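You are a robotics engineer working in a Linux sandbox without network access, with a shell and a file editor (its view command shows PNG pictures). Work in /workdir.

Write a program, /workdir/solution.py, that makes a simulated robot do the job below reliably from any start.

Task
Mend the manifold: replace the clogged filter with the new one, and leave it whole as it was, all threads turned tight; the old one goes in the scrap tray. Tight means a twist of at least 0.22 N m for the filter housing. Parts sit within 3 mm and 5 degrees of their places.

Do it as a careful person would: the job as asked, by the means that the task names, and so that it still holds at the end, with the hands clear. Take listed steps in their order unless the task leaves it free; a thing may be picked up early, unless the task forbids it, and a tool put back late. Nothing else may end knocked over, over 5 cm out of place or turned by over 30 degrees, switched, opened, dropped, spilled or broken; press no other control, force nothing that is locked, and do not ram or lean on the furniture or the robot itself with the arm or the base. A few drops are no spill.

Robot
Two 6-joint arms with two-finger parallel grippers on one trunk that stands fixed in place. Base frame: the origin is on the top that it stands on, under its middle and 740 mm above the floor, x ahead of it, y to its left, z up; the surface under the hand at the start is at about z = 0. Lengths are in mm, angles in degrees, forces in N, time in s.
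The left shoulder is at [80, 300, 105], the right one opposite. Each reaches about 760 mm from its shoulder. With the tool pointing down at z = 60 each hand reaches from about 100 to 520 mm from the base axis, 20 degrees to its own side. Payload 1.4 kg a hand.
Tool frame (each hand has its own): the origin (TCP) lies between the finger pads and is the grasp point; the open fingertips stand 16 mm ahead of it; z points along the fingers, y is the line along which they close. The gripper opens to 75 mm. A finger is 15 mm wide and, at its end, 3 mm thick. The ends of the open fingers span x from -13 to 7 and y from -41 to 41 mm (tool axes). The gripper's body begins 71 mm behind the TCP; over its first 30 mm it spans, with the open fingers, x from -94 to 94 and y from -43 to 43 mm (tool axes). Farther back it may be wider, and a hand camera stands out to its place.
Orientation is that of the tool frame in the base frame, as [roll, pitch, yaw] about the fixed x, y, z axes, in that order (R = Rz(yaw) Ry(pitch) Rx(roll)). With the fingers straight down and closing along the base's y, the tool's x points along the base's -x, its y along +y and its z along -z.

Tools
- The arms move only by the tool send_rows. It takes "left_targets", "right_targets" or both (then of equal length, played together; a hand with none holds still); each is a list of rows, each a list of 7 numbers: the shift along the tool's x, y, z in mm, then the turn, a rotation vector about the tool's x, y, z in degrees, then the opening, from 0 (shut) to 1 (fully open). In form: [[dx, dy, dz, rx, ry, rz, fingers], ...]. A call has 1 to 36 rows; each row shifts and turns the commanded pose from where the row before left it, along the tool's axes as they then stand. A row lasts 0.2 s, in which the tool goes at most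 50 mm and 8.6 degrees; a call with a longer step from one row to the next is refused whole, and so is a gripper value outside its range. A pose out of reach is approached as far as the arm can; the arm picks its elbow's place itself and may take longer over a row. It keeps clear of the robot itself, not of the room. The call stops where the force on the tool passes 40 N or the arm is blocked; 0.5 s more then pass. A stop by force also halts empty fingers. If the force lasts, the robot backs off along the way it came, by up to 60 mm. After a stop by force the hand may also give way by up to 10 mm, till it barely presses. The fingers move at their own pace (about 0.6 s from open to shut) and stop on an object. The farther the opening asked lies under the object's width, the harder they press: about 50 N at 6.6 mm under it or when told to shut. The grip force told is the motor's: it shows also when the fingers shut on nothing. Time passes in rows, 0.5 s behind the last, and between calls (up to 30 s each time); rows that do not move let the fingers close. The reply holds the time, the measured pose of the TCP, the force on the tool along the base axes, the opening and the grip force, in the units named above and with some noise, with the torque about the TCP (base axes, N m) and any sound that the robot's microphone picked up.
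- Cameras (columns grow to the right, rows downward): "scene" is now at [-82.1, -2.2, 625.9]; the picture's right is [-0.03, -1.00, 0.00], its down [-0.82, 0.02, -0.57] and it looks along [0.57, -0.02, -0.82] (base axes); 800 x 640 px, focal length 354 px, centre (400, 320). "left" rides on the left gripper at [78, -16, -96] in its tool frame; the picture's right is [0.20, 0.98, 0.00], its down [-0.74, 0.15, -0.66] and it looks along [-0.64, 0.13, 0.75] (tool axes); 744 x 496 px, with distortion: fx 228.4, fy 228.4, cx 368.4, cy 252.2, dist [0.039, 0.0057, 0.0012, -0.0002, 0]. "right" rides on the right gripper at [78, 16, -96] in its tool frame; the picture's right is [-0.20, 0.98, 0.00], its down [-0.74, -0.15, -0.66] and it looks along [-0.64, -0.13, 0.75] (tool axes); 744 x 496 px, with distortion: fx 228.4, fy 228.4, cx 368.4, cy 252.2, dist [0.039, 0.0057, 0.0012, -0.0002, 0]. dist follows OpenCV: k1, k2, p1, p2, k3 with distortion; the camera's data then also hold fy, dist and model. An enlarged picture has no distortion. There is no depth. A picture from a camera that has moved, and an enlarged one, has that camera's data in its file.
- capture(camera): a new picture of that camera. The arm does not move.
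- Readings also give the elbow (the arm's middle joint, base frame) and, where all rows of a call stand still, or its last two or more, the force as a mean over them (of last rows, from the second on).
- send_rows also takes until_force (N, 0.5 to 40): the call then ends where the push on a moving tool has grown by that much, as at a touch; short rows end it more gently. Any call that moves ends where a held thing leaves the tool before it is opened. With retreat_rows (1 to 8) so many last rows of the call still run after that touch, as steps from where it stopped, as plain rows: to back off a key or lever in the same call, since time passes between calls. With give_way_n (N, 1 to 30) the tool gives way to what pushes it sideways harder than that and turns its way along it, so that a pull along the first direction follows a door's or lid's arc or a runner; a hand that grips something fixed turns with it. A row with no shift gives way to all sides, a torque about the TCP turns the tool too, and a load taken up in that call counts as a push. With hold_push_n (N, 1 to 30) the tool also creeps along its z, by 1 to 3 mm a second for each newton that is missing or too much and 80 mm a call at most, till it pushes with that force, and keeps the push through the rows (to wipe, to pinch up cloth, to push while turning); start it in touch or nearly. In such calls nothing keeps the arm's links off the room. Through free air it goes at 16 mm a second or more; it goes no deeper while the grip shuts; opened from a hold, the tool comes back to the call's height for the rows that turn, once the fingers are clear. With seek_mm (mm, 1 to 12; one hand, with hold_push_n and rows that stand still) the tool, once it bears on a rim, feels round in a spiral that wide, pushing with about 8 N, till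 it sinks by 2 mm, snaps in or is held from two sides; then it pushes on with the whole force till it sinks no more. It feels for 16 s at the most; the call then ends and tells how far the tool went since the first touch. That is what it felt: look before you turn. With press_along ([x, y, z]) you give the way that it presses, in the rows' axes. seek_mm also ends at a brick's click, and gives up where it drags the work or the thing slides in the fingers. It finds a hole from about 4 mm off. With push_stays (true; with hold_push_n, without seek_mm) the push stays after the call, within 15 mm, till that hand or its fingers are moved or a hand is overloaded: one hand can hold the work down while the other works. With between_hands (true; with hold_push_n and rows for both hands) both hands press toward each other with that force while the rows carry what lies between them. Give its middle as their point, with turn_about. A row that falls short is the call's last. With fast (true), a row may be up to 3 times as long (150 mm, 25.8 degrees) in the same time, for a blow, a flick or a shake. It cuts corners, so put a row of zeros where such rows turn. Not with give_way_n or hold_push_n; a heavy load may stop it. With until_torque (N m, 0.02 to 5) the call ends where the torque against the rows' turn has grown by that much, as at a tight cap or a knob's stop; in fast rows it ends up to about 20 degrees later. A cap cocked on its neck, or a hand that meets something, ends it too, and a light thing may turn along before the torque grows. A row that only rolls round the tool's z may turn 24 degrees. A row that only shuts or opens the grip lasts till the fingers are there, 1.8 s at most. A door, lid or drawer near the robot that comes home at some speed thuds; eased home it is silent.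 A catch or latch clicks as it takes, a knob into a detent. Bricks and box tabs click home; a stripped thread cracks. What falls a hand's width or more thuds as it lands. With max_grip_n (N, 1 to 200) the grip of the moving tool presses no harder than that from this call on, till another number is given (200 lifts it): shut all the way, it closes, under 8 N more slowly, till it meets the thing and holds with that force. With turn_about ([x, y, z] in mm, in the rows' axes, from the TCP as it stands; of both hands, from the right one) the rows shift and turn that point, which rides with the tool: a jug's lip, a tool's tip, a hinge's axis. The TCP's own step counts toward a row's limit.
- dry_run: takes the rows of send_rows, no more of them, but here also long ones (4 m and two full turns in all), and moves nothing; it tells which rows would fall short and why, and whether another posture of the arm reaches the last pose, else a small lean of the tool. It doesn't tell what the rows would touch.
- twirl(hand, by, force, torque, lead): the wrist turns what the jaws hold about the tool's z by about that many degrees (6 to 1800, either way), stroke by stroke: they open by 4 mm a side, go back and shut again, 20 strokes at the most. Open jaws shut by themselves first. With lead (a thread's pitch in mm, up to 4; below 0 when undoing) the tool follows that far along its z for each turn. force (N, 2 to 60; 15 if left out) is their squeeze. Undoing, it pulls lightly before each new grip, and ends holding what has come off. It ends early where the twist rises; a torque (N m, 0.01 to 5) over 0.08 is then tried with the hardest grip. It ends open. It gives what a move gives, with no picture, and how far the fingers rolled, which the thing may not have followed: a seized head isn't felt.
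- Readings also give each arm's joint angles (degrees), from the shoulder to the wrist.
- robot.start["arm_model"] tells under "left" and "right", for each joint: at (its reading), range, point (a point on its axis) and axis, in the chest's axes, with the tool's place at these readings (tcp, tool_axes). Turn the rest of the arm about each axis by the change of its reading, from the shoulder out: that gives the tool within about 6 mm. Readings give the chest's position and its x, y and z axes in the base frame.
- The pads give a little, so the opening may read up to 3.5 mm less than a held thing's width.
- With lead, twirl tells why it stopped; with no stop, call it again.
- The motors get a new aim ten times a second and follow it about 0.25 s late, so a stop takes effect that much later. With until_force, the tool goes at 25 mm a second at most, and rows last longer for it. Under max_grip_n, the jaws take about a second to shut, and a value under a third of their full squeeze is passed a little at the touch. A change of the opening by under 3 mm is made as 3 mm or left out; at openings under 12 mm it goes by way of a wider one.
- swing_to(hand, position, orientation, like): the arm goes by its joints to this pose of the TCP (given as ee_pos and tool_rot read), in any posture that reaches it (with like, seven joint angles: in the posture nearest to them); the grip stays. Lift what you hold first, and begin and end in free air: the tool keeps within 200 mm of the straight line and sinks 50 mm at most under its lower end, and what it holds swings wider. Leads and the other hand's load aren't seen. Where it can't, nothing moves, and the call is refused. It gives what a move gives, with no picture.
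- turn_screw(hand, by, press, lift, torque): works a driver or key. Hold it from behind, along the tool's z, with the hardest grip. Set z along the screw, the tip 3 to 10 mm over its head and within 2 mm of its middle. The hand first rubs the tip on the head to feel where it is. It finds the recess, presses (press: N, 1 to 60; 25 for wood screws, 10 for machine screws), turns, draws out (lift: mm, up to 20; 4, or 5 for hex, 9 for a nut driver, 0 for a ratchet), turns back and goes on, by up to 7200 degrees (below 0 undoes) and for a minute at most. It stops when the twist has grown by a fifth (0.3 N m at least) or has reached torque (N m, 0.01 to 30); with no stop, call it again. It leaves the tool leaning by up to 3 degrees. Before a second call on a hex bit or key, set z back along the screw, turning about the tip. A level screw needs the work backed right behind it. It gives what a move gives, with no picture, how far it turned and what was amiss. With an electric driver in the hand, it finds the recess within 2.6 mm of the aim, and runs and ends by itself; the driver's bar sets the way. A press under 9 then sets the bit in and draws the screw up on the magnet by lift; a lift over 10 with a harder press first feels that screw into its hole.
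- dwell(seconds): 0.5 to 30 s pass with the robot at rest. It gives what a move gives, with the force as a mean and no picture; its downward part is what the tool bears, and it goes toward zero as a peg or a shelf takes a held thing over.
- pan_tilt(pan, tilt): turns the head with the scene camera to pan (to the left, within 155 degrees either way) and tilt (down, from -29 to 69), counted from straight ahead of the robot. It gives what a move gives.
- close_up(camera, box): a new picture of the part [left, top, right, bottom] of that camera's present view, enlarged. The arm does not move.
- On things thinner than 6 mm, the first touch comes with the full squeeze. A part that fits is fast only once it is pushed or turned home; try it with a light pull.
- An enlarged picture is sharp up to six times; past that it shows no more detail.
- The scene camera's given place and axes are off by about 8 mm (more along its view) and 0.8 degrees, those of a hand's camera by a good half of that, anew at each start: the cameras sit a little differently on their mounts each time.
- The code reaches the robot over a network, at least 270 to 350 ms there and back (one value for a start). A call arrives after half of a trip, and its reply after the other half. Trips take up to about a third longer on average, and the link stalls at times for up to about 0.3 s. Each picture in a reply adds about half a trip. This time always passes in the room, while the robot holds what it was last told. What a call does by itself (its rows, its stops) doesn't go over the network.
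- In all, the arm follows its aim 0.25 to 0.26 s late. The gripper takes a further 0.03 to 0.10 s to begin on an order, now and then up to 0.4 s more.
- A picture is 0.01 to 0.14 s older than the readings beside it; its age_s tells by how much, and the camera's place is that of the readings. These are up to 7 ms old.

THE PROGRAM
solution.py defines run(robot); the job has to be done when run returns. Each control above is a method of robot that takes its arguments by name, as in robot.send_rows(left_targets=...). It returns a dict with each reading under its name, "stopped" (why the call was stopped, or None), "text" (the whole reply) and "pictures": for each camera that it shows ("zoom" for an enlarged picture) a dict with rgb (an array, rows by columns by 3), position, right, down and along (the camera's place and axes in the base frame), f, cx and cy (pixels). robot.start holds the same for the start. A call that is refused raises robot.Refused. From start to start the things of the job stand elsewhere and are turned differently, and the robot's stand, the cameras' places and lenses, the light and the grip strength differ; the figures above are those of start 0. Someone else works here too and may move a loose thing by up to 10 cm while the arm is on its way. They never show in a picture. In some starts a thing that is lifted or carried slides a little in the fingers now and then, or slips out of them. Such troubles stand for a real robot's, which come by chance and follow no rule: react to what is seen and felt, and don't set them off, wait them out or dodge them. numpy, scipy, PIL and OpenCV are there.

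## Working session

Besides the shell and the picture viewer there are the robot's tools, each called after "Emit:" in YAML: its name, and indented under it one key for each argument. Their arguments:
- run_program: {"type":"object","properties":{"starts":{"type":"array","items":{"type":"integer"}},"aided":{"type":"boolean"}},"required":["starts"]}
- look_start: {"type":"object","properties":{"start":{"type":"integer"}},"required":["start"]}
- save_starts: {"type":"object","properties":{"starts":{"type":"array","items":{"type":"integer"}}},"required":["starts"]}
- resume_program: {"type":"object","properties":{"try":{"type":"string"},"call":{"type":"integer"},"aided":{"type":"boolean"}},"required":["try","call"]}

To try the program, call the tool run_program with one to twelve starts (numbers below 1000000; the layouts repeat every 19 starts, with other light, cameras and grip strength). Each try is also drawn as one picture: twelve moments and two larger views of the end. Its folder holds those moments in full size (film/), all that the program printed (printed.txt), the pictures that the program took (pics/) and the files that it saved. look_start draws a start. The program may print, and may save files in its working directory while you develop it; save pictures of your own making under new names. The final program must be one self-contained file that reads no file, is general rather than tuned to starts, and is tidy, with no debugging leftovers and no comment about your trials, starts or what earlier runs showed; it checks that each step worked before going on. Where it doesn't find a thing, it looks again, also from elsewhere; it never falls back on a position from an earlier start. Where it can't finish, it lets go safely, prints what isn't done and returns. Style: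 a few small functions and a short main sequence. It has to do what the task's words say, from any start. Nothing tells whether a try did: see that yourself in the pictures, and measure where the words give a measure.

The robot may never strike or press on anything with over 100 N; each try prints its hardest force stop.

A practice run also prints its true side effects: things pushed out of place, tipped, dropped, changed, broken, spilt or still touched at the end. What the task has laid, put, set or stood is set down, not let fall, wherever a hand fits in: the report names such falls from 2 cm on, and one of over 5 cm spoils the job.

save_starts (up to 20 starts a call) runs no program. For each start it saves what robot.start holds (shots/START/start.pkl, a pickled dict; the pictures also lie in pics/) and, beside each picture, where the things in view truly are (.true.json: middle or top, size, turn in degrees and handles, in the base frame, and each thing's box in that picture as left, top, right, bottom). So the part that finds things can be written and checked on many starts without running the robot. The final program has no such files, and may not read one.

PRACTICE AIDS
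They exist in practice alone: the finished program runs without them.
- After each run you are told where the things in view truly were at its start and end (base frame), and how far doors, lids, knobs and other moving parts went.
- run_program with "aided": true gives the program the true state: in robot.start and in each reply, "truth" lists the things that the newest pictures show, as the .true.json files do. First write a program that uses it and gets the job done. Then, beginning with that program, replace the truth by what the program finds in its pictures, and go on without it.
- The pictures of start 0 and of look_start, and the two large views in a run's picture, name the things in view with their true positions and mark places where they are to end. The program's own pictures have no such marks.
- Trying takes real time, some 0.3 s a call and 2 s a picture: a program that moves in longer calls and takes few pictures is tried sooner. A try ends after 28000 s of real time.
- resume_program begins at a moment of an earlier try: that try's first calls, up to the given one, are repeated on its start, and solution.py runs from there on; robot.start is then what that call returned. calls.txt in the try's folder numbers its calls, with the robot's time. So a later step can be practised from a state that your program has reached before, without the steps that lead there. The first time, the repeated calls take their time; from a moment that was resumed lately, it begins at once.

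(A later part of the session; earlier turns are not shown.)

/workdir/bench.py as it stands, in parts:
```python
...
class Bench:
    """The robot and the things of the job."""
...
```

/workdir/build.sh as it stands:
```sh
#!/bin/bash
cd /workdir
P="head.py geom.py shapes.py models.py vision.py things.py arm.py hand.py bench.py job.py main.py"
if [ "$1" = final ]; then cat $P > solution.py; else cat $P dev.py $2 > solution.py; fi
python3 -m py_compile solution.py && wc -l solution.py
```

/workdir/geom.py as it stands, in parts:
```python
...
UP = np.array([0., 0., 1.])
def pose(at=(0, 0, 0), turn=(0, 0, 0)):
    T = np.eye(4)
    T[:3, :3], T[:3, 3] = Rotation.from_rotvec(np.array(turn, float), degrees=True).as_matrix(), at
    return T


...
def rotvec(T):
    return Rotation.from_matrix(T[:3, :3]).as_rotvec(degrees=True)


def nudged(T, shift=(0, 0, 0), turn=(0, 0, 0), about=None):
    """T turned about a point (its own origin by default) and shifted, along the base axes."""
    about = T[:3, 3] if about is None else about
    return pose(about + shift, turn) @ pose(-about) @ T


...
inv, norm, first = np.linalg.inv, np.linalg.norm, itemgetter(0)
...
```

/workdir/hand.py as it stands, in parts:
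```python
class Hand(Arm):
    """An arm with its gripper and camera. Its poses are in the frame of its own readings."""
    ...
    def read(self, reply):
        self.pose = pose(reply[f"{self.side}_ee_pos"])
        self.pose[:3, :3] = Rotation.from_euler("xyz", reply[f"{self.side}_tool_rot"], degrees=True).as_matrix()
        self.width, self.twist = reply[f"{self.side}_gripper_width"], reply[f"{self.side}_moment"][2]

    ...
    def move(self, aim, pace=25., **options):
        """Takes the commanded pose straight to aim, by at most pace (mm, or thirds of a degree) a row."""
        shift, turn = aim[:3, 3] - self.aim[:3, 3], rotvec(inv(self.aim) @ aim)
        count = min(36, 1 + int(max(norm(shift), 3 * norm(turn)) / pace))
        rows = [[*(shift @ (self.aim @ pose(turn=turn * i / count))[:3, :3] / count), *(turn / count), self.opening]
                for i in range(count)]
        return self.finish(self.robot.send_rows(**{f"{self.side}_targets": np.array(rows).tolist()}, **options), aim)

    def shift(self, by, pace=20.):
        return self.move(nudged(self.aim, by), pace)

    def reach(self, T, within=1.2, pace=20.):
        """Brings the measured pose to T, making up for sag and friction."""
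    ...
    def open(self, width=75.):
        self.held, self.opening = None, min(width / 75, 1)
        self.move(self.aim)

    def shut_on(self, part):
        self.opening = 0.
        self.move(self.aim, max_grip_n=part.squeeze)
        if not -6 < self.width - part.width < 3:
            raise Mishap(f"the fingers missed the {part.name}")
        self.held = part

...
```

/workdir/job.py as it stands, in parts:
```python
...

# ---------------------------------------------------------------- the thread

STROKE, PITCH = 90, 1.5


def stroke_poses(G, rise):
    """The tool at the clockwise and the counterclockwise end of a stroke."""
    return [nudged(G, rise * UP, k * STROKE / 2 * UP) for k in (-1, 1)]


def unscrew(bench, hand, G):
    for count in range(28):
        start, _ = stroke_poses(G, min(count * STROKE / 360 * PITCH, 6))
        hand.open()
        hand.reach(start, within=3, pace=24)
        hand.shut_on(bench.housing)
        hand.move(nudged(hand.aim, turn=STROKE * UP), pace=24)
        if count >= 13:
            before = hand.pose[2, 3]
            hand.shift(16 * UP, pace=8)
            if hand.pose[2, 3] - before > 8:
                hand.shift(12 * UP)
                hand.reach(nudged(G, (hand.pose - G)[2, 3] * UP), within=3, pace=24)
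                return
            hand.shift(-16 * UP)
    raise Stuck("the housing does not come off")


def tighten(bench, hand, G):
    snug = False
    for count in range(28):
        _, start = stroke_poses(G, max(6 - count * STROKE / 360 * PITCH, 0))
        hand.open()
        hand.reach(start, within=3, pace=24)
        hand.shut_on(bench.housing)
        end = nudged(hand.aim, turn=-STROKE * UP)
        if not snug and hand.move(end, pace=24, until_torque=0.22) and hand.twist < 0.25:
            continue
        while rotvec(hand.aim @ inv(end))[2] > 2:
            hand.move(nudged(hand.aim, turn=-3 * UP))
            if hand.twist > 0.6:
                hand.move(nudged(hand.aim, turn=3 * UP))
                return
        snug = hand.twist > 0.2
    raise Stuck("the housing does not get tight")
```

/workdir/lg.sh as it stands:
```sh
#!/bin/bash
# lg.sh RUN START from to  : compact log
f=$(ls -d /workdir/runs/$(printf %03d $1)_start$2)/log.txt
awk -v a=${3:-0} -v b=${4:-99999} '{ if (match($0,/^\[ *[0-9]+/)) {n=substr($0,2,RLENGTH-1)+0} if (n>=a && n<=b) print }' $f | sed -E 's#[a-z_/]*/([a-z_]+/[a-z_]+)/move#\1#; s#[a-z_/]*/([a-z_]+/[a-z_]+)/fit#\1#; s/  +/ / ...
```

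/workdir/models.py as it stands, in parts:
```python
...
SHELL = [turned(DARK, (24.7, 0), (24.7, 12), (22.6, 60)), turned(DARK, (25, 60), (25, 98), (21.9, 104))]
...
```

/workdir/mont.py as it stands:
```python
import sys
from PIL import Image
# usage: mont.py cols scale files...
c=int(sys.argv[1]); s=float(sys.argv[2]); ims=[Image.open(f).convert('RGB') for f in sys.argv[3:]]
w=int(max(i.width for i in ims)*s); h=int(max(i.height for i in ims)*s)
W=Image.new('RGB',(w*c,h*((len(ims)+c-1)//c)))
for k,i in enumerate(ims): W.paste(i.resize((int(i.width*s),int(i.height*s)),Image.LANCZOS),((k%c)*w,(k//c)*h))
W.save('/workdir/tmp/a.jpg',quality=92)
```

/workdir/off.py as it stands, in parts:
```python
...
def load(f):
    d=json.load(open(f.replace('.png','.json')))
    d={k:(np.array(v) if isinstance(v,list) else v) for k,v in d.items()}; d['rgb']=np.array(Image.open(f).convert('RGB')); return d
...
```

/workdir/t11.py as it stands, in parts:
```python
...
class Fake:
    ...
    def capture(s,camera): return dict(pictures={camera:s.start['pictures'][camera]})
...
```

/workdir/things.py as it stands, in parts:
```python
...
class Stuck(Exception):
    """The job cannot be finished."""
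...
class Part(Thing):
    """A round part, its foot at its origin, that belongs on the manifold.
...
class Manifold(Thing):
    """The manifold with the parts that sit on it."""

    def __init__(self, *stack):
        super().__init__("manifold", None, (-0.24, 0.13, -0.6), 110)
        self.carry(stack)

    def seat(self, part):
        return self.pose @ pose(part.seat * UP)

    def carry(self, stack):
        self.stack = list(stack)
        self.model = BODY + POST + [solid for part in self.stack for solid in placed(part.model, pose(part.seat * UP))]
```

View /workdir/runs/018_start0/film.png

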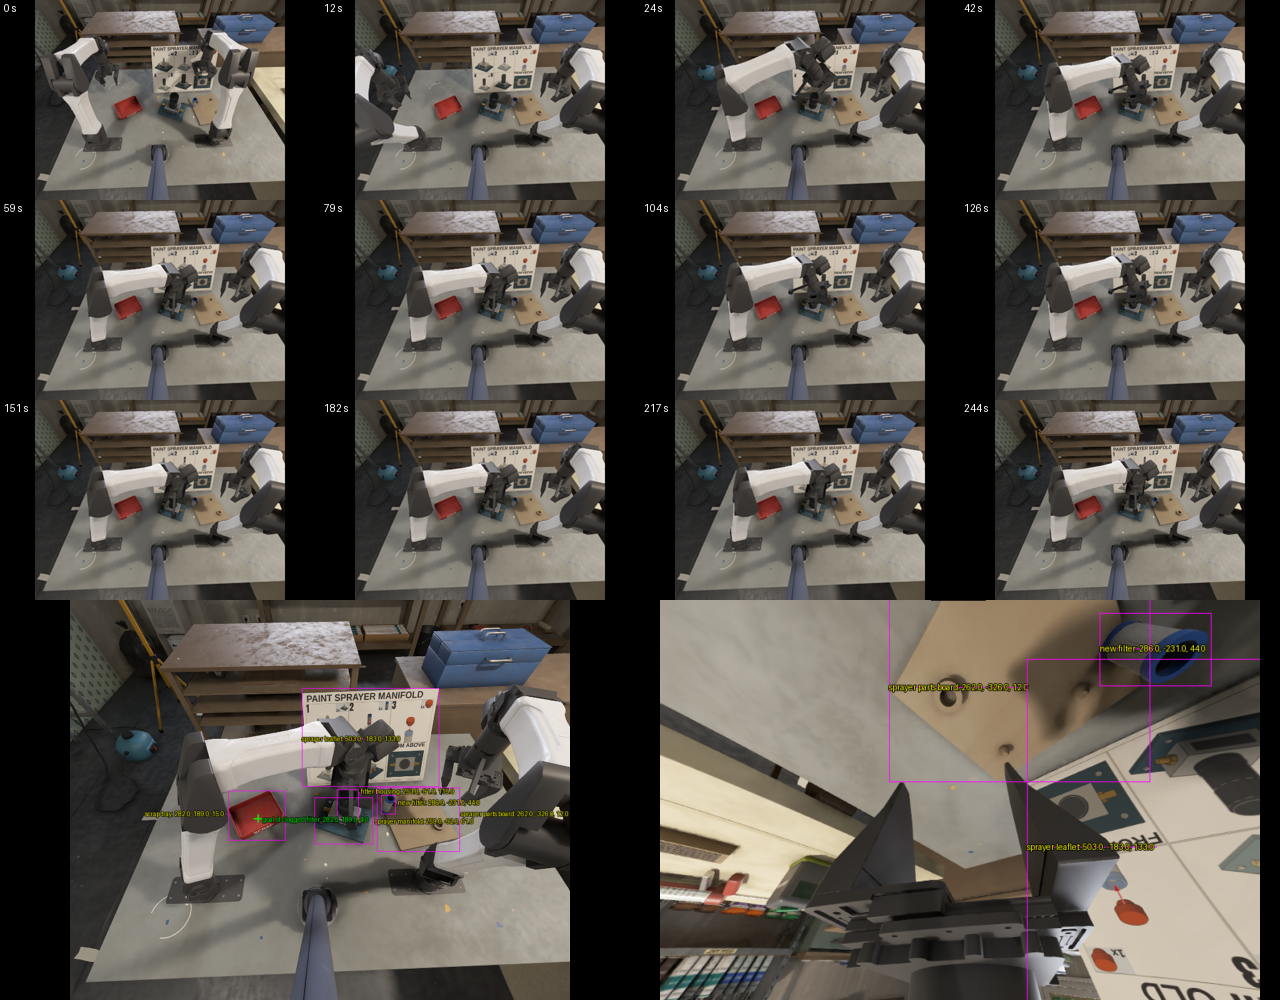

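```bash
cd /workdir; ./lg.sh 18 0 20 113| grep -v '^ ' | sed -E 's/ M \[.*//' | cut -c1-130; tail -5 runs/018_start0/calls.txt | cut -c1-400
```

```text
[20 26.9] close_in/reach l [272.4 -88.9 204.2] e [-1.3 1.4 5.7] [-0.3 -0.4 -0.3] F [0.5 -0.6 -0.3]
[21 26.9] T sprman[260,-93,61]y-114t0 newfil[286,-231,44]y-134t0 filhou[260,-93,104]y-114t0
[21 26.9] fit close_in/see q=0.65 d=35 [267. -85.3 128.7] moved [-6.2 5. -0.3] axis [0.7 -1.7 57.3]
[22 30.4] close_in/reach l [268.5 -85.4 166.4] e [0.8 0.4 -5.] [0.6 0.2 0.5] F [-0.1 1.3 -1.1]
[23 31.4] close_in/reach l [267.3 -83.4 173.5] e [1.9 0.5 -8.2] [1. 0.3 0.6] F [1. -1.9 0.1]
[24 31.4] T sprman[260,-93,61]y-114t0 newfil[286,-231,44]y-134t0 filhou[260,-93,104]y-114t0
[24 31.4] fit close_in/see q=0.59 d=12 [265.8 -86.8 129.3] moved [-1.2 -1.6 0.6] axis [0.9 -1.5 57.3]
[25 33.7] close_in/reach l [266.2 -85.8 126.4] e [2.8 0.4 -3.6] [0.9 0.1 0.5] F [1.6 -1.6 1.5]
[26 34.8] close_in/reach l [265.1 -84.5 121.1] e [3.1 1. -4.8] [0.8 0.2 0.4] F [0.8 -1.2 0.3]
[27 34.8] T sprman[260,-93,61]y-114t0 newfil[286,-231,44]y-134t0 filhou[260,-93,104]y-114t0
[27 34.8] fit close_in/see q=0.59 d=6 [266.2 -88.4 129.1] moved [0.4 -1.5 -0.2] axis [0.7 -1.4 57.3]
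[28 36.7] close_in/reach l [264.3 -85.1 120.9] e [0.7 2.7 -6.4] [0.9 0.6 0.3] F [-0.2 0.3 -0.8]
[29 37.8] close_in/reach l [264.6 -85.9 122.] e [-0.1 3.5 -6.5] [0.7 0.7 0.3] F [0.2 0.3 -0.5]
[30 38.9] unscrew/open l [264.6 -85.9 122.1] e [-0.1 3.5 -6.4] [0.7 0.7 0.3] F [-0.5 0. 0.]
[31 40.9] unscrew/reach l [264.5 -89.2 129.9] e [-0.9 0.9 1.3] [0.1 -0.2 0.4] F [-2. 2.3 -2.5]
[32 42.0] unscrew/reach l [266.5 -89.1 127.2] e [0.2 -1.5 6.4] [-0.7 -0.5 0.2] F [-1.4 0.9 -0.1]
[33 43.1] unscrew/reach l [265.2 -87.2 120.5] e [0.1 -2.1 4.8] [-0.6 -0.3 0.1] F [-0.1 0.5 0.1]
[34 44.9] unscrew/shut_on l [266.1 -87.6 120.3] e [1. -2.5 4.6] [-0.7 -0.5 0.1] F [1.1 -1.7 3.5]
[35 48.2] take/unscrew l [266.6 -84.4 118.6] e [1.5 0.7 2.9] [0.3 -1.6 -1.5] F [-0.3 0.3 0.7]
[36 49.5] unscrew/open l [266. -85.6 118.4] e [0.9 -0.5 2.7] [-0.5 -0.9 -0.7] F [-1.5 1.7 -1.1]
[37 52.7] unscrew/reach l [262.6 -85.2 120.8] e [-1.8 1. 1.] [-0.2 -0.4 0.4] F [-1.6 2.6 -0.6]
[38 53.8] unscrew/reach l [265.3 -87.1 122.7] e [-1.9 0.5 1.2] [-0.1 -0.3 0.3] F [-2.8 2.4 -1.]
[39 55.7] unscrew/shut_on l [266.6 -87.8 123.3] e [-0.6 -0.2 1.8] [-0.3 -0.2 0.1] F [-2. 1.1 0.7]
[40 58.9] take/unscrew l [268.2 -84.5 122.8] e [1. 3.1 1.3] [1.3 -1.3 -1.9] F [0.1 0.8 -0.4]
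[41 60.2] unscrew/open l [267.3 -85.9 122.6] e [0.1 1.7 1.1] [0.4 -0.9 -0.5] F [-0.4 2.4 -1.3]
[42 63.5] unscrew/reach l [263.6 -87.8 123.] e [-1.6 0.6 1.2] [0.1 -0.1 0.2] F [-1.7 3.1 -1.1]
[43 65.3] unscrew/shut_on l [266.1 -88.8 123.4] e [0.9 -0.4 1.6] [-0.2 -0.6 0.3] F [-0.8 0.9 0.]
[44 68.6] take/unscrew l [267.3 -84.5 122.3] e [2.1 3.9 0.5] [1.1 -1.1 -1.5] F [-0.5 1.3 0.4]
[45 69.9] unscrew/open l [266.7 -86. 122.5] e [1.5 2.4 0.7] [0.6 -0.8 -0.5] F [-0.5 2.2 -1.3]
[46 73.2] unscrew/reach l [262.8 -88.3 124.3] e [-1.1 0.7 1.7] [-0. -0.3 0.2] F [-2.8 3.1 -2.5]
[47 74.4] unscrew/reach l [266.1 -88.7 124.7] e [-0.3 -1.3 3.2] [0.2 -0.3 0.1] F [1.1 -1.1 1.3]
[48 76.2] unscrew/shut_on l [266.1 -88.7 124.4] e [-0.3 -1.3 2.9] [0.2 -0.2 0.1] F [1.2 -1.3 2.2]
[49 79.5] take/unscrew l [268.4 -85.2 122.9] e [2. 2.2 1.4] [0.7 -1. -1.7] F [-0.3 1.3 0.3]
[50 80.8] unscrew/open l [267.8 -85.6 123.] e [1.4 1.8 1.5] [0.4 -0.7 -0.6] F [-0.7 1.6 -1.7]
[51 84.0] unscrew/reach l [262.3 -87.4 123.5] e [-1.7 1. 1.4] [-0.1 -0.1 0.3] F [-2.7 1.9 -2.7]
[52 85.1] unscrew/reach l [265.9 -87.1 124.5] e [-1.1 0.6 2.2] [0.2 -0.2 0.] F [0.3 0.2 0.5]
[53 87.0] unscrew/shut_on l [266.5 -87.3 123.9] e [-0.5 0.4 1.6] [0.2 -0.2 -0.1] F [-1.7 1. 0.]
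[54 90.2] take/unscrew l [266.9 -83.9 123.1] e [-0.1 3.8 0.8] [1.1 -0.5 -1.8] F [-1.5 -1.1 0.4]
[55 91.5] unscrew/open l [266.3 -84.9 123.2] e [-0.7 2.8 0.9] [0.6 -0.3 -1.] F [-1.2 1.7 -0.7]
[56 94.7] unscrew/reach l [264.2 -88.8 124.6] e [-1.9 0.6 1.5] [-0. -0.1 0.1] F [-1.1 -0.8 0.7]
[57 96.4] unscrew/shut_on l [265.7 -89.6 124.8] e [-0.4 -0.2 1.7] [-0.2 -0.4 -0.1] F [-2.1 1.9 1.1]
[58 99.7] take/unscrew l [267.4 -85.8 123.8] e [1.3 3.6 0.7] [1. -1. -1.4] F [-0.6 2.9 0.1]
[59 100.9] unscrew/open l [266.7 -86.5 123.8] e [0.6 2.9 0.7] [0.4 -0.5 -0.4] F [-0.3 1.9 0.]
[60 104.3] unscrew/reach l [263.7 -88.9 125.6] e [-1. 0.7 1.9] [0. -0.3 0.4] F [-2.2 2.4 -2.2]
[61 105.4] unscrew/reach l [266.4 -88.4 122.7] e [0.1 -1. 0.3] [0.2 -0.3 -0.1] F [-0.9 1.9 -1.6]
[62 107.0] unscrew/shut_on l [266.5 -88.2 122.8] e [0.2 -0.8 0.4] [0.3 -0.4 -0.1] F [-1.3 -0.4 -1.1]
[63 110.3] take/unscrew l [268.9 -84.7 122.2] e [2.6 2.7 -0.2] [1.1 -1.3 -1.9] F [0.6 -0.2 0.6]
[64 111.5] unscrew/open l [267.3 -85.8 122.6] e [1. 1.6 0.2] [0.5 -0.9 -0.4] F [0. 1.9 0.1]
[65 114.8] unscrew/reach l [262.7 -87.5 126.3] e [-1.7 0.7 1.7] [0.2 -0.3 0.1] F [-3.4 3.7 -2.4]
[66 115.9] unscrew/reach l [266.8 -88.4 124.] e [-0.2 -1. 1.] [0.5 -0.3 0.3] F [1.1 -1.7 0.8]
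[67 117.7] unscrew/shut_on l [266.1 -87.9 121.2] e [-0.9 -0.5 -1.8] [0.4 0.1 0.] F [0.9 -1.7 0.4]
[68 121.0] take/unscrew l [267. -84.4 120.4] e [-0. 3. -2.6] [1.4 -0.4 -1.6] F [-1.2 2.6 -0.4]
[69 122.3] unscrew/open l [267. -85.2 122.2] e [-0. 2.2 -0.8] [0.9 -0.2 -0.6] F [-0.3 1.9 0.]
[70 125.5] unscrew/reach l [264. -88.5 127.2] e [-1.4 0.3 1.2] [-0. -0.6 -0.] F [-1.5 0.5 -1.5]
[71 126.6] unscrew/reach l [265.2 -87.9 126.9] e [-1.5 -0.9 3.] [-0.1 -0.3 0.3] F [-0.9 0.3 -0.1]
[72 128.3] unscrew/shut_on l [266.4 -87.1 126.3] e [-0.3 -0.1 2.4] [0. -0.3 -0.] F [-0.2 -0.5 2.8]
[73 131.6] take/unscrew l [267.1 -84.1 125.1] e [0.4 2.9 1.2] [1.3 -1. -2.1] F [-1. 1.4 0.7]
[74 132.8] unscrew/open l [266.4 -85.4 125.5] e [-0.3 1.6 1.6] [0.5 -0.8 -0.6] F [-1.7 1.8 -0.9]
[75 136.1] unscrew/reach l [264.2 -87.2 125.8] e [-1.5 1. 1.9] [0. -0.3 -0.] F [-2.5 3.4 -2.3]
[76 138.0] unscrew/shut_on l [265.9 -88.3 125.9] e [0.2 -0.1 2.] [-0.1 -0.5 -0.1] F [-0.9 1.9 -0.4]
[77 141.2] take/unscrew l [267.2 -84.5 125.] e [1.5 3.7 1.1] [1.4 -1.3 -1.8] F [-0.2 2.6 -0.3]
[78 142.5] unscrew/open l [265.7 -86.1 125.2] e [0. 2.1 1.3] [0.5 -0.7 -0.6] F [-1.3 2. 0.1]
[79 145.7] unscrew/reach l [263.6 -88.2 125.9] e [-1.7 0.6 1.3] [0. -0.6 0.2] F [-2.7 1.8 -1.2]
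[80 147.6] unscrew/shut_on l [265.8 -89.3 126.] e [0.5 -0.5 1.4] [0.1 -0.7 0.1] F [-0.4 -0.2 1.7]
[81 150.9] take/unscrew l [267. -85.3 124.6] e [1.7 3.5 0.] [0.9 -1.3 -1.3] F [0.4 1. -1.2]
[82 152.1] unscrew/open l [266.9 -86.6 125.6] e [1.6 2.2 1.] [0.6 -0.9 -0.7] F [-0.5 2. -1.1]
[83 155.4] unscrew/reach l [262.8 -88.6 126.4] e [-1. 0.2 1.2] [0.2 -0.3 0.2] F [-3.1 3. -1.3]
[84 156.5] unscrew/reach l [266.1 -88.1 124.] e [-0.2 -1.2 -1.1] [0.7 -0.1 0.2] F [0.8 -2. 0.6]
[85 158.3] unscrew/shut_on l [266.4 -87.9 122.3] e [0.1 -1. -2.8] [0.7 -0.3 0.1] F [0.7 -2.1 0.9]
[86 161.6] take/unscrew l [267.6 -84.1 121.8] e [1.3 2.8 -3.3] [1.3 -0.4 -1.] F [0.8 -0.9 0.1]
[87 162.9] unscrew/open l [266.4 -85.5 122.6] e [0.1 1.4 -2.5] [1. -0.2 -0.6] F [-0.1 1.3 -0.7]
[88 166.2] unscrew/reach l [263.2 -87.2 131.4] e [-2. 0.8 2.3] [0.2 -0.5 0.] F [-3.1 4.1 -2.2]
[89 167.2] unscrew/reach l [267.2 -88.1 127.8] e [-0.2 -0.6 3.5] [0.1 -0.5 0.4] F [0.4 -0.5 1.1]
[90 168.9] unscrew/shut_on l [266.1 -87.9 126.3] e [-1.3 -0.4 2.] [0. -0.1 0.] F [-0.1 0.5 0.3]
[91 172.2] take/unscrew l [268.1 -84.1 125.3] e [0.7 3.4 1.] [0.9 -0.9 -1.7] F [-0.7 -0.1 -0.7]
[92 173.4] unscrew/open l [267.5 -86.3 126.6] e [0.1 1.2 2.3] [0.2 -0.7 -0.5] F [0.4 1.3 -0.7]
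[93 176.8] unscrew/reach l [263.3 -86.8 126.6] e [-1.9 1. 1.9] [0.1 -0.4 0.5] F [-0.1 -0.3 0.2]
[94 178.6] unscrew/shut_on l [265.2 -88.7 126.8] e [-0. -0.9 2.1] [-0.3 -0.8 0.1] F [0.4 0.4 -0.6]
[95 181.9] take/unscrew l [267.6 -84.2 125.9] e [2.4 3.6 1.2] [1.3 -1.5 -1.7] F [-1.1 0.5 -0.1]
[96 183.4] unscrew/shift l [266.8 -84.6 126.7] e [1.6 3.2 -14.] [2.1 -0.3 -0.1] F [0. 5.7 -7.2]
[97 184.4] unscrew/shift l [266.3 -84.8 126.2] e [1.1 3. 1.5] [1.5 -0.8 -0.2] F [-0.7 -1.3 3.8]
[98 185.7] unscrew/open l [265.8 -85.2 122.6] e [0.6 2.6 -2.1] [1.2 -0.4 -0.5] F [0.4 -0.7 0.5]
[99 189.0] unscrew/reach l [262.9 -88.7 131.] e [-1.9 0.6 1.5] [0.2 -0.3 0.2] F [-1.7 2.5 -1.8]
[100 190.1] unscrew/reach l [266.7 -87.7 124.1] e [-0.5 -0.5 -1.8] [0.7 -0.2 0.1] F [2. -3.8 0.5]
[101 191.2] unscrew/reach l [265.7 -87.3 123.6] e [-0.2 -1.1 -5.6] [1.1 0.2 -0.1] F [1.1 -2.1 1.]
[102 192.3] unscrew/reach l [265. -86.4 126.6] e [-0.5 -0.9 -6.4] [1.1 0.4 -0.3] F [1.7 -3.7 1.2]
[103 194.1] unscrew/shut_on l [266.3 -86.4 128.6] e [0.8 -0.9 -4.4] [0.7 -0.3 -0.1] F [1.3 -1.4 0.4]
[104 197.4] take/unscrew l [265.9 -83.8 128.1] e [0.4 1.7 -4.9] [1. -0.4 -1.4] F [-1.1 3.1 0.]
[105 198.9] unscrew/shift l [264.3 -84.3 129.3] e [-1.2 1.2 -19.7] [1.8 0.9 0.1] F [1.1 3.1 -6.8]
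[106 199.9] unscrew/shift l [265.7 -83.8 128.8] e [0.2 1.7 -4.2] [1.2 0.2 0.1] F [0.5 -6.3 3.7]
[107 201.6] unscrew/open l [265.3 -84. 128.3] e [-0.2 1.5 -4.7] [1.3 0.2 -0.] F [-0.2 -1.2 -0.2]
[108 204.9] unscrew/reach l [263.4 -86.9 134.] e [-2.1 1.3 1.6] [0.2 -0.6 0.2] F [-3.4 2.6 -1.5]
[109 206.0] unscrew/reach l [266.4 -88.4 132.7] e [-1.1 -0.5 6.5] [-0.3 -0.2 0.1] F [0.1 -0.1 0.9]
[110 207.0] unscrew/reach l [264.8 -86. 122.] e [-1.6 0.2 0.8] [0. 0.4 0.1] F [-0.2 -1.3 1.5]
[111 208.1] unscrew/reach l [264.9 -85.1 123.1] e [-2.1 1.7 -3.9] [0.7 0.7 0.] F [0.5 -0.2 0.3]
[112 209.2] unscrew/reach l [265.6 -85.7 123.6] e [-1.8 2.7 -8.] [1.3 0.8 0.1] F [0.4 -0.5 -0.8]
[113 210.2] unscrew/reach l [266.6 -87.7 127.2] e [-0.6 1.6 -8.6] [1.3 0.7 0.1] F [-0.6 0.7 0.1]
126 234.2 s send_rows
127 237.6 s send_rows
128 239.4 s send_rows
129 242.7 s send_rows
130 244.2 s send_rows
```

```bash
cd /workdir
cat > e8.py <<'EOF'

def _run(robot):
    bench = Bench.__new__(Bench); bench.housing = Part("housing", SHELL, (-0.03, 0.07, -1.1), 55, 52, (160, 76), 72, 0, 40)
    st = dict(robot.start); st.setdefault('arm_model', _pk.load(open('/workdir/shots/13/start.pkl', 'rb'))['arm_model']) if 'arm_model' not in st else None
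    st['pictures'] = {'left': None}; robot.start = st
    h = Hand(robot, 'left'); h.opening = 0
    h.aim = nudged(h.pose, (2, -1.5, -3.5))
    robot.capture(camera='left')
    for i in range(6):
        h.move(nudged(h.aim, turn=10 * UP)); robot.capture(camera='left')
    h.shift(22 * UP, pace=8); robot.capture(camera='left')
    for i in range(2):
        h.move(nudged(h.aim, turn=10 * UP)); robot.capture(camera='left')
EOF
./build.sh dev e8.py
```

```text
893 solution.py
```

Emit:
resume_program:
  try: "018_start13"
  call: 119
  aided: true

```text
start 13: the program ran to its end; ended at 251 s after 19 calls; force stops 0; side effects: spray bowl is still touched; picture: runs/019_start13/film.png
truly, at the start (base frame, mm): sprayer manifold middle [327.0, -41.0, 61.0], turned -66.0 degrees; new filter middle [362.0, -258.0, 44.0], turned -49.0 degrees; filter housing middle [327.0, -41.0, 104.0], turned -66.0 degrees; scrap tray inside top [340.0, 256.0, 4.0], turned -79.0 degrees; scrap tray middle [340.0, 256.0, 15.0], turned -79.0 degrees; sprayer parts board middle [325.0, -274.0, 12.0], turned -101.0 degrees; sprayer leaflet middle [590.0, 45.0, 133.0], turned -88.0 degrees
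truly, at the end (base frame, mm): sprayer manifold middle [328.0, -40.0, 61.0], turned -65.0 degrees; new filter middle [362.0, -258.0, 44.0], turned -49.0 degrees; filter housing middle [321.0, -38.0, 128.0], turned 36.0 degrees; scrap tray inside top [340.0, 256.0, 4.0], turned -79.0 degrees; sprayer parts board middle [325.0, -274.0, 12.0], turned -101.0 degrees; sprayer leaflet middle [590.0, 45.0, 133.0], turned -88.0 degrees; scrap tray middle [340.0, 256.0, 15.0], turned -79.0 degrees
```

```bash
cd /workdir; ./lg.sh 19 13 | sed -E 's/newfil[^ ]* //'; ls runs/019_start13/pics | head -30; python3 mont.py 3 0.6 $(ls runs/019_start13/pics/*left.png | sed -n '1p;3p;5p;7p;8p;10p')
```

```text
[1 0.0] T sprman[327,-41,61]y-66t0 filhou[327,-41,110]y8t0
[2 234.8] move l [326.3 -45.3 135.2] e [-2. -0.2 3.7] [0. -0.5 -3.8] F [1.9 -1.2 3.3] M [-0.06, -0.19, -0.54] w 48.2 
[3 234.8] T sprman[327,-41,61]y-66t0 filhou[327,-41,110]y11t0
[4 236.6] move l [328. -49.6 135.5] e [-0.3 -4.5 4.] [-1.1 0.1 -2.8] F [1.9 -2.2 0.3] M [0.03, -0.08, -0.27] w 48.2 
[5 236.6] T sprman[327,-41,61]y-66t0 filhou[327,-41,110]y11t0
[6 238.8] move l [331.5 -53.2 135.8] e [3.2 -8.1 4.3] [-1.7 -0.7 -2.9] F [3.6 -2.2 0.9] M [-0.05, 0.35, -0.53] w 46.9 
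[7 238.8] T sprman[327,-41,61]y-66t0 filhou[327,-41,110]y11t0
[8 241.0] move l [334.5 -56.8 135.9] e [6.2 -11.7 4.4] [-1.9 -1.5 -2.6] F [3.6 -2.9 0.] M [0.06, 0.08, -0.4] w 45.9 
[9 241.0] T sprman[327,-41,61]y-66t0 filhou[327,-41,110]y11t0
[10 243.2] move l [339.5 -58.5 136.2] e [11.2 -13.4 4.7] [-2.7 -2.2 -2.4] F [3.4 -3.9 0.9] M [0.16, -0.07, -0.26] w 45.2 
[11 243.2] T sprman[327,-41,61]y-66t0 filhou[327,-41,110]y11t0
[12 245.5] move l [344.2 -57.4 136.9] e [15.9 -12.3 5.4] [-2.8 -2.9 -2.5] F [3.2 -0.7 0.3] M [-0.11, 0.0, -0.52] w 44.6 
[13 245.5] T sprman[328,-40,61]y-65t0 filhou[328,-40,110]y12t0
[14 247.4] shift/move l [335.9 -48. 144.8] e [7.6 -2.9 -8.7] [-0.5 -0. 0.] F [1.1 1.4 -5.3] M [-0.07, -0.04, -0.05] w 44.6 
[15 247.4] T sprman[328,-40,61]y-65t0 filhou[322,-35,119]y15t7
[16 249.1] move l [336.1 -46.3 152.3] e [7.8 -1.2 -1.2] [-0.5 -0.9 0.5] F [0.7 1.6 -3.1] M [-0.06, -0.06, -0.05] w 44.6 
[17 249.1] T sprman[328,-40,61]y-65t0 filhou[321,-36,127]y25t8
[18 250.9] move l [335.2 -44.5 153.1] e [6.9 0.6 -0.4] [-0.5 -0.7 0.7] F [-1. 3.4 -3.5] M [-0.06, -0.08, -0.03] w 44.6 
[19 250.9] T sprman[328,-40,61]y-65t0 filhou[321,-38,128]y36t11
151_left.json
151_left.png
153_left.json
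153_left.png
155_left.json
155_left.png
157_left.json
157_left.png
159_left.json
159_left.png
162_left.json
162_left.png
164_left.json
164_left.png
166_left.json
166_left.png
168_left.json
168_left.png
170_left.json
170_left.png
```

View /workdir/tmp/a.jpg

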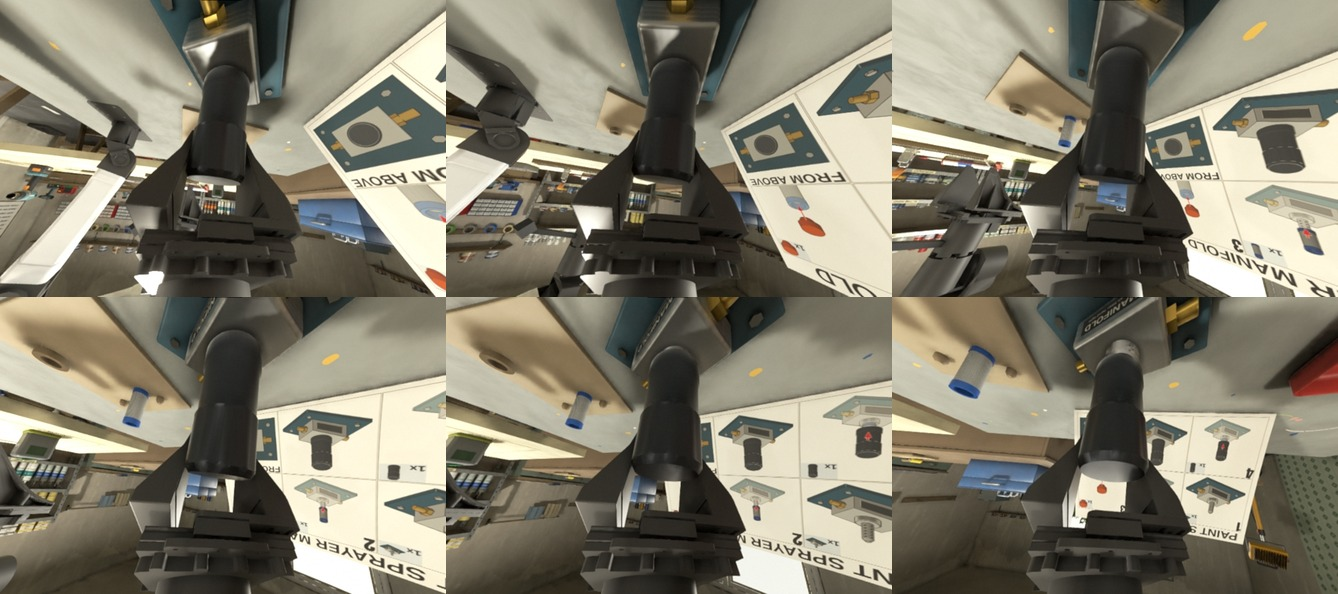

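```bash
cd /workdir
python3 - <<'EOF'
s=open('job.py').read()
s=s[:s.index('# ---------------------------------------------------------------- the thread')]+'''# ---------------------------------------------------------------- the thread

STROKE, PITCH, THREAD = 90, 1.5, 6


def regrip(bench, hand, G, way):
    """Takes the housing at the beginning of a stroke; way is 1 to undo it and -1 to do it up. G fits it when tight."""
    start = nudged(G, np.clip(bench.manifold.slack, 0, THREAD) * UP, -way * STROKE / 2 * UP)
    hand.open()
    hand.move(start)
    hand.reach(start, within=5)
    hand.shut_on(bench.housing)
    bench.manifold.slack += way * PITCH * STROKE / 360


def unscrew(bench, hand, G):
    """Undoes the housing. The last strokes pull lightly, so that it rises once it is free."""
    while bench.manifold.slack < 2 * THREAD:
        regrip(bench, hand, G, 1)
        height, pull = hand.pose[2, 3], 22 * (bench.manifold.slack > 0.8 * THREAD)
        hand.shift(pull * UP)
        hand.move(nudged(hand.aim, turn=STROKE * UP))
        if pull and hand.pose[2, 3] > height + 6:
            hand.shift(12 * UP)
            return hand.reach(nudged(G, (hand.pose - G)[2, 3] * UP), within=4)
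        hand.shift(-pull * UP)
    raise Stuck("the housing does not come off")


def tighten(bench, hand, G):
    snug = False
    while bench.manifold.slack > -THREAD / 2:
        regrip(bench, hand, G, -1)
        end = nudged(hand.aim, turn=-STROKE * UP)
        if not snug and hand.move(end, until_torque=0.22) and hand.twist < 0.25:
            continue
        while rotvec(hand.aim @ inv(end))[2] > 2:
            hand.move(nudged(hand.aim, turn=-3 * UP))
            if hand.twist > 0.6:
                hand.move(nudged(hand.aim, turn=3 * UP))
                return
        snug = hand.twist > 0.2
    raise Stuck("the housing does not get tight")
'''
open('job.py','w').write(s)
s=open('things.py').read()
s=s.replace("        self.carry(stack)\n\n    def seat","        self.slack = 0.\n        self.carry(stack)\n\n    def seat")
s=s.replace('"""The manifold with the parts that sit on it."""','"""The manifold with the parts that sit on it; slack is how far the housing is screwed out (mm)."""')
open('things.py','w').write(s)
s=open('bench.py').read()
s=s.replace("72, 0, 40)","72, 0, 200)")
open('bench.py','w').write(s)
s=open('hand.py').read()
s=s.replace('''        return self.move(nudged(self.aim, by), pace)''','''        return not np.any(by) or self.move(nudged(self.aim, by), pace)''')
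open('hand.py','w').write(s)
s=open('main.py').read()
s=s.replace("        tighten(bench","        bench.manifold.slack = THREAD\n        tighten(bench")
open('main.py','w').write(s)
EOF
./build.sh dev
```

```text
880 solution.py
```

Emit:
run_program:
  starts: [13,0]
  aided: true

```text
start 13: the program ran to its end; ended at 302 s after 185 calls; force stops 0; side effects: spray clogged is still touched; picture: runs/020_start13/film.png
truly, at the start (base frame, mm): sprayer manifold middle [327.0, -41.0, 61.0], turned -66.0 degrees; new filter middle [362.0, -258.0, 44.0], turned -49.0 degrees; filter housing middle [327.0, -41.0, 104.0], turned -66.0 degrees; scrap tray inside top [340.0, 256.0, 4.0], turned -79.0 degrees; scrap tray middle [340.0, 256.0, 15.0], turned -79.0 degrees; sprayer parts board middle [325.0, -274.0, 12.0], turned -101.0 degrees; sprayer leaflet middle [590.0, 45.0, 133.0], turned -88.0 degrees
truly, at the end (base frame, mm): sprayer manifold middle [327.0, -41.0, 61.0], turned -66.0 degrees; new filter middle [362.0, -258.0, 44.0], turned -49.0 degrees; filter stopper middle [204.0, -135.0, 11.0], turned -61.0 degrees; filter housing middle [268.0, 99.0, 52.0], turned -40.0 degrees; clogged filter middle [327.0, -41.0, 184.0], turned -66.0 degrees; scrap tray inside top [340.0, 256.0, 4.0], turned -79.0 degrees; sprayer parts board middle [325.0, -274.0, 12.0], turned -101.0 degrees; sprayer leaflet middle [590.0, 45.0, 133.0], turned -88.0 degrees; scrap tray middle [340.0, 256.0, 15.0], turned -79.0 degrees
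EXC Refused('it found no way there; nothing moved') at call [185, 301.3]

start 0: the program ran to its end; ended at 222 s after 118 calls; force stops 0; side effects: spray bowl is still touched; picture: runs/020_start0/film.png
truly, at the start (base frame, mm): sprayer manifold middle [260.0, -93.0, 61.0], turned -114.0 degrees; new filter middle [286.0, -231.0, 44.0], turned -134.0 degrees; filter housing middle [260.0, -93.0, 104.0], turned -114.0 degrees; scrap tray inside top [282.0, 189.0, 4.0], turned -62.0 degrees; sprayer leaflet middle [503.0, -183.0, 133.0], turned -88.0 degrees; sprayer parts board middle [262.0, -326.0, 12.0], turned -80.0 degrees; scrap tray middle [282.0, 189.0, 15.0], turned -62.0 degrees
truly, at the end (base frame, mm): sprayer manifold middle [260.0, -93.0, 61.0], turned -114.0 degrees; new filter middle [286.0, -231.0, 44.0], turned -134.0 degrees; filter stopper middle [260.0, -93.0, 138.0], turned -114.0 degrees; filter housing middle [259.0, -97.0, 235.0], turned -99.0 degrees; clogged filter middle [260.0, -93.0, 101.0], turned -114.0 degrees; scrap tray inside top [282.0, 189.0, 4.0], turned -62.0 degrees; sprayer parts board middle [262.0, -326.0, 12.0], turned -80.0 degrees; sprayer leaflet middle [503.0, -183.0, 133.0], turned -88.0 degrees; scrap tray middle [282.0, 189.0, 15.0], turned -62.0 degrees
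EXC Mishap('the left hand was held up') at call [118, 222.3]
```

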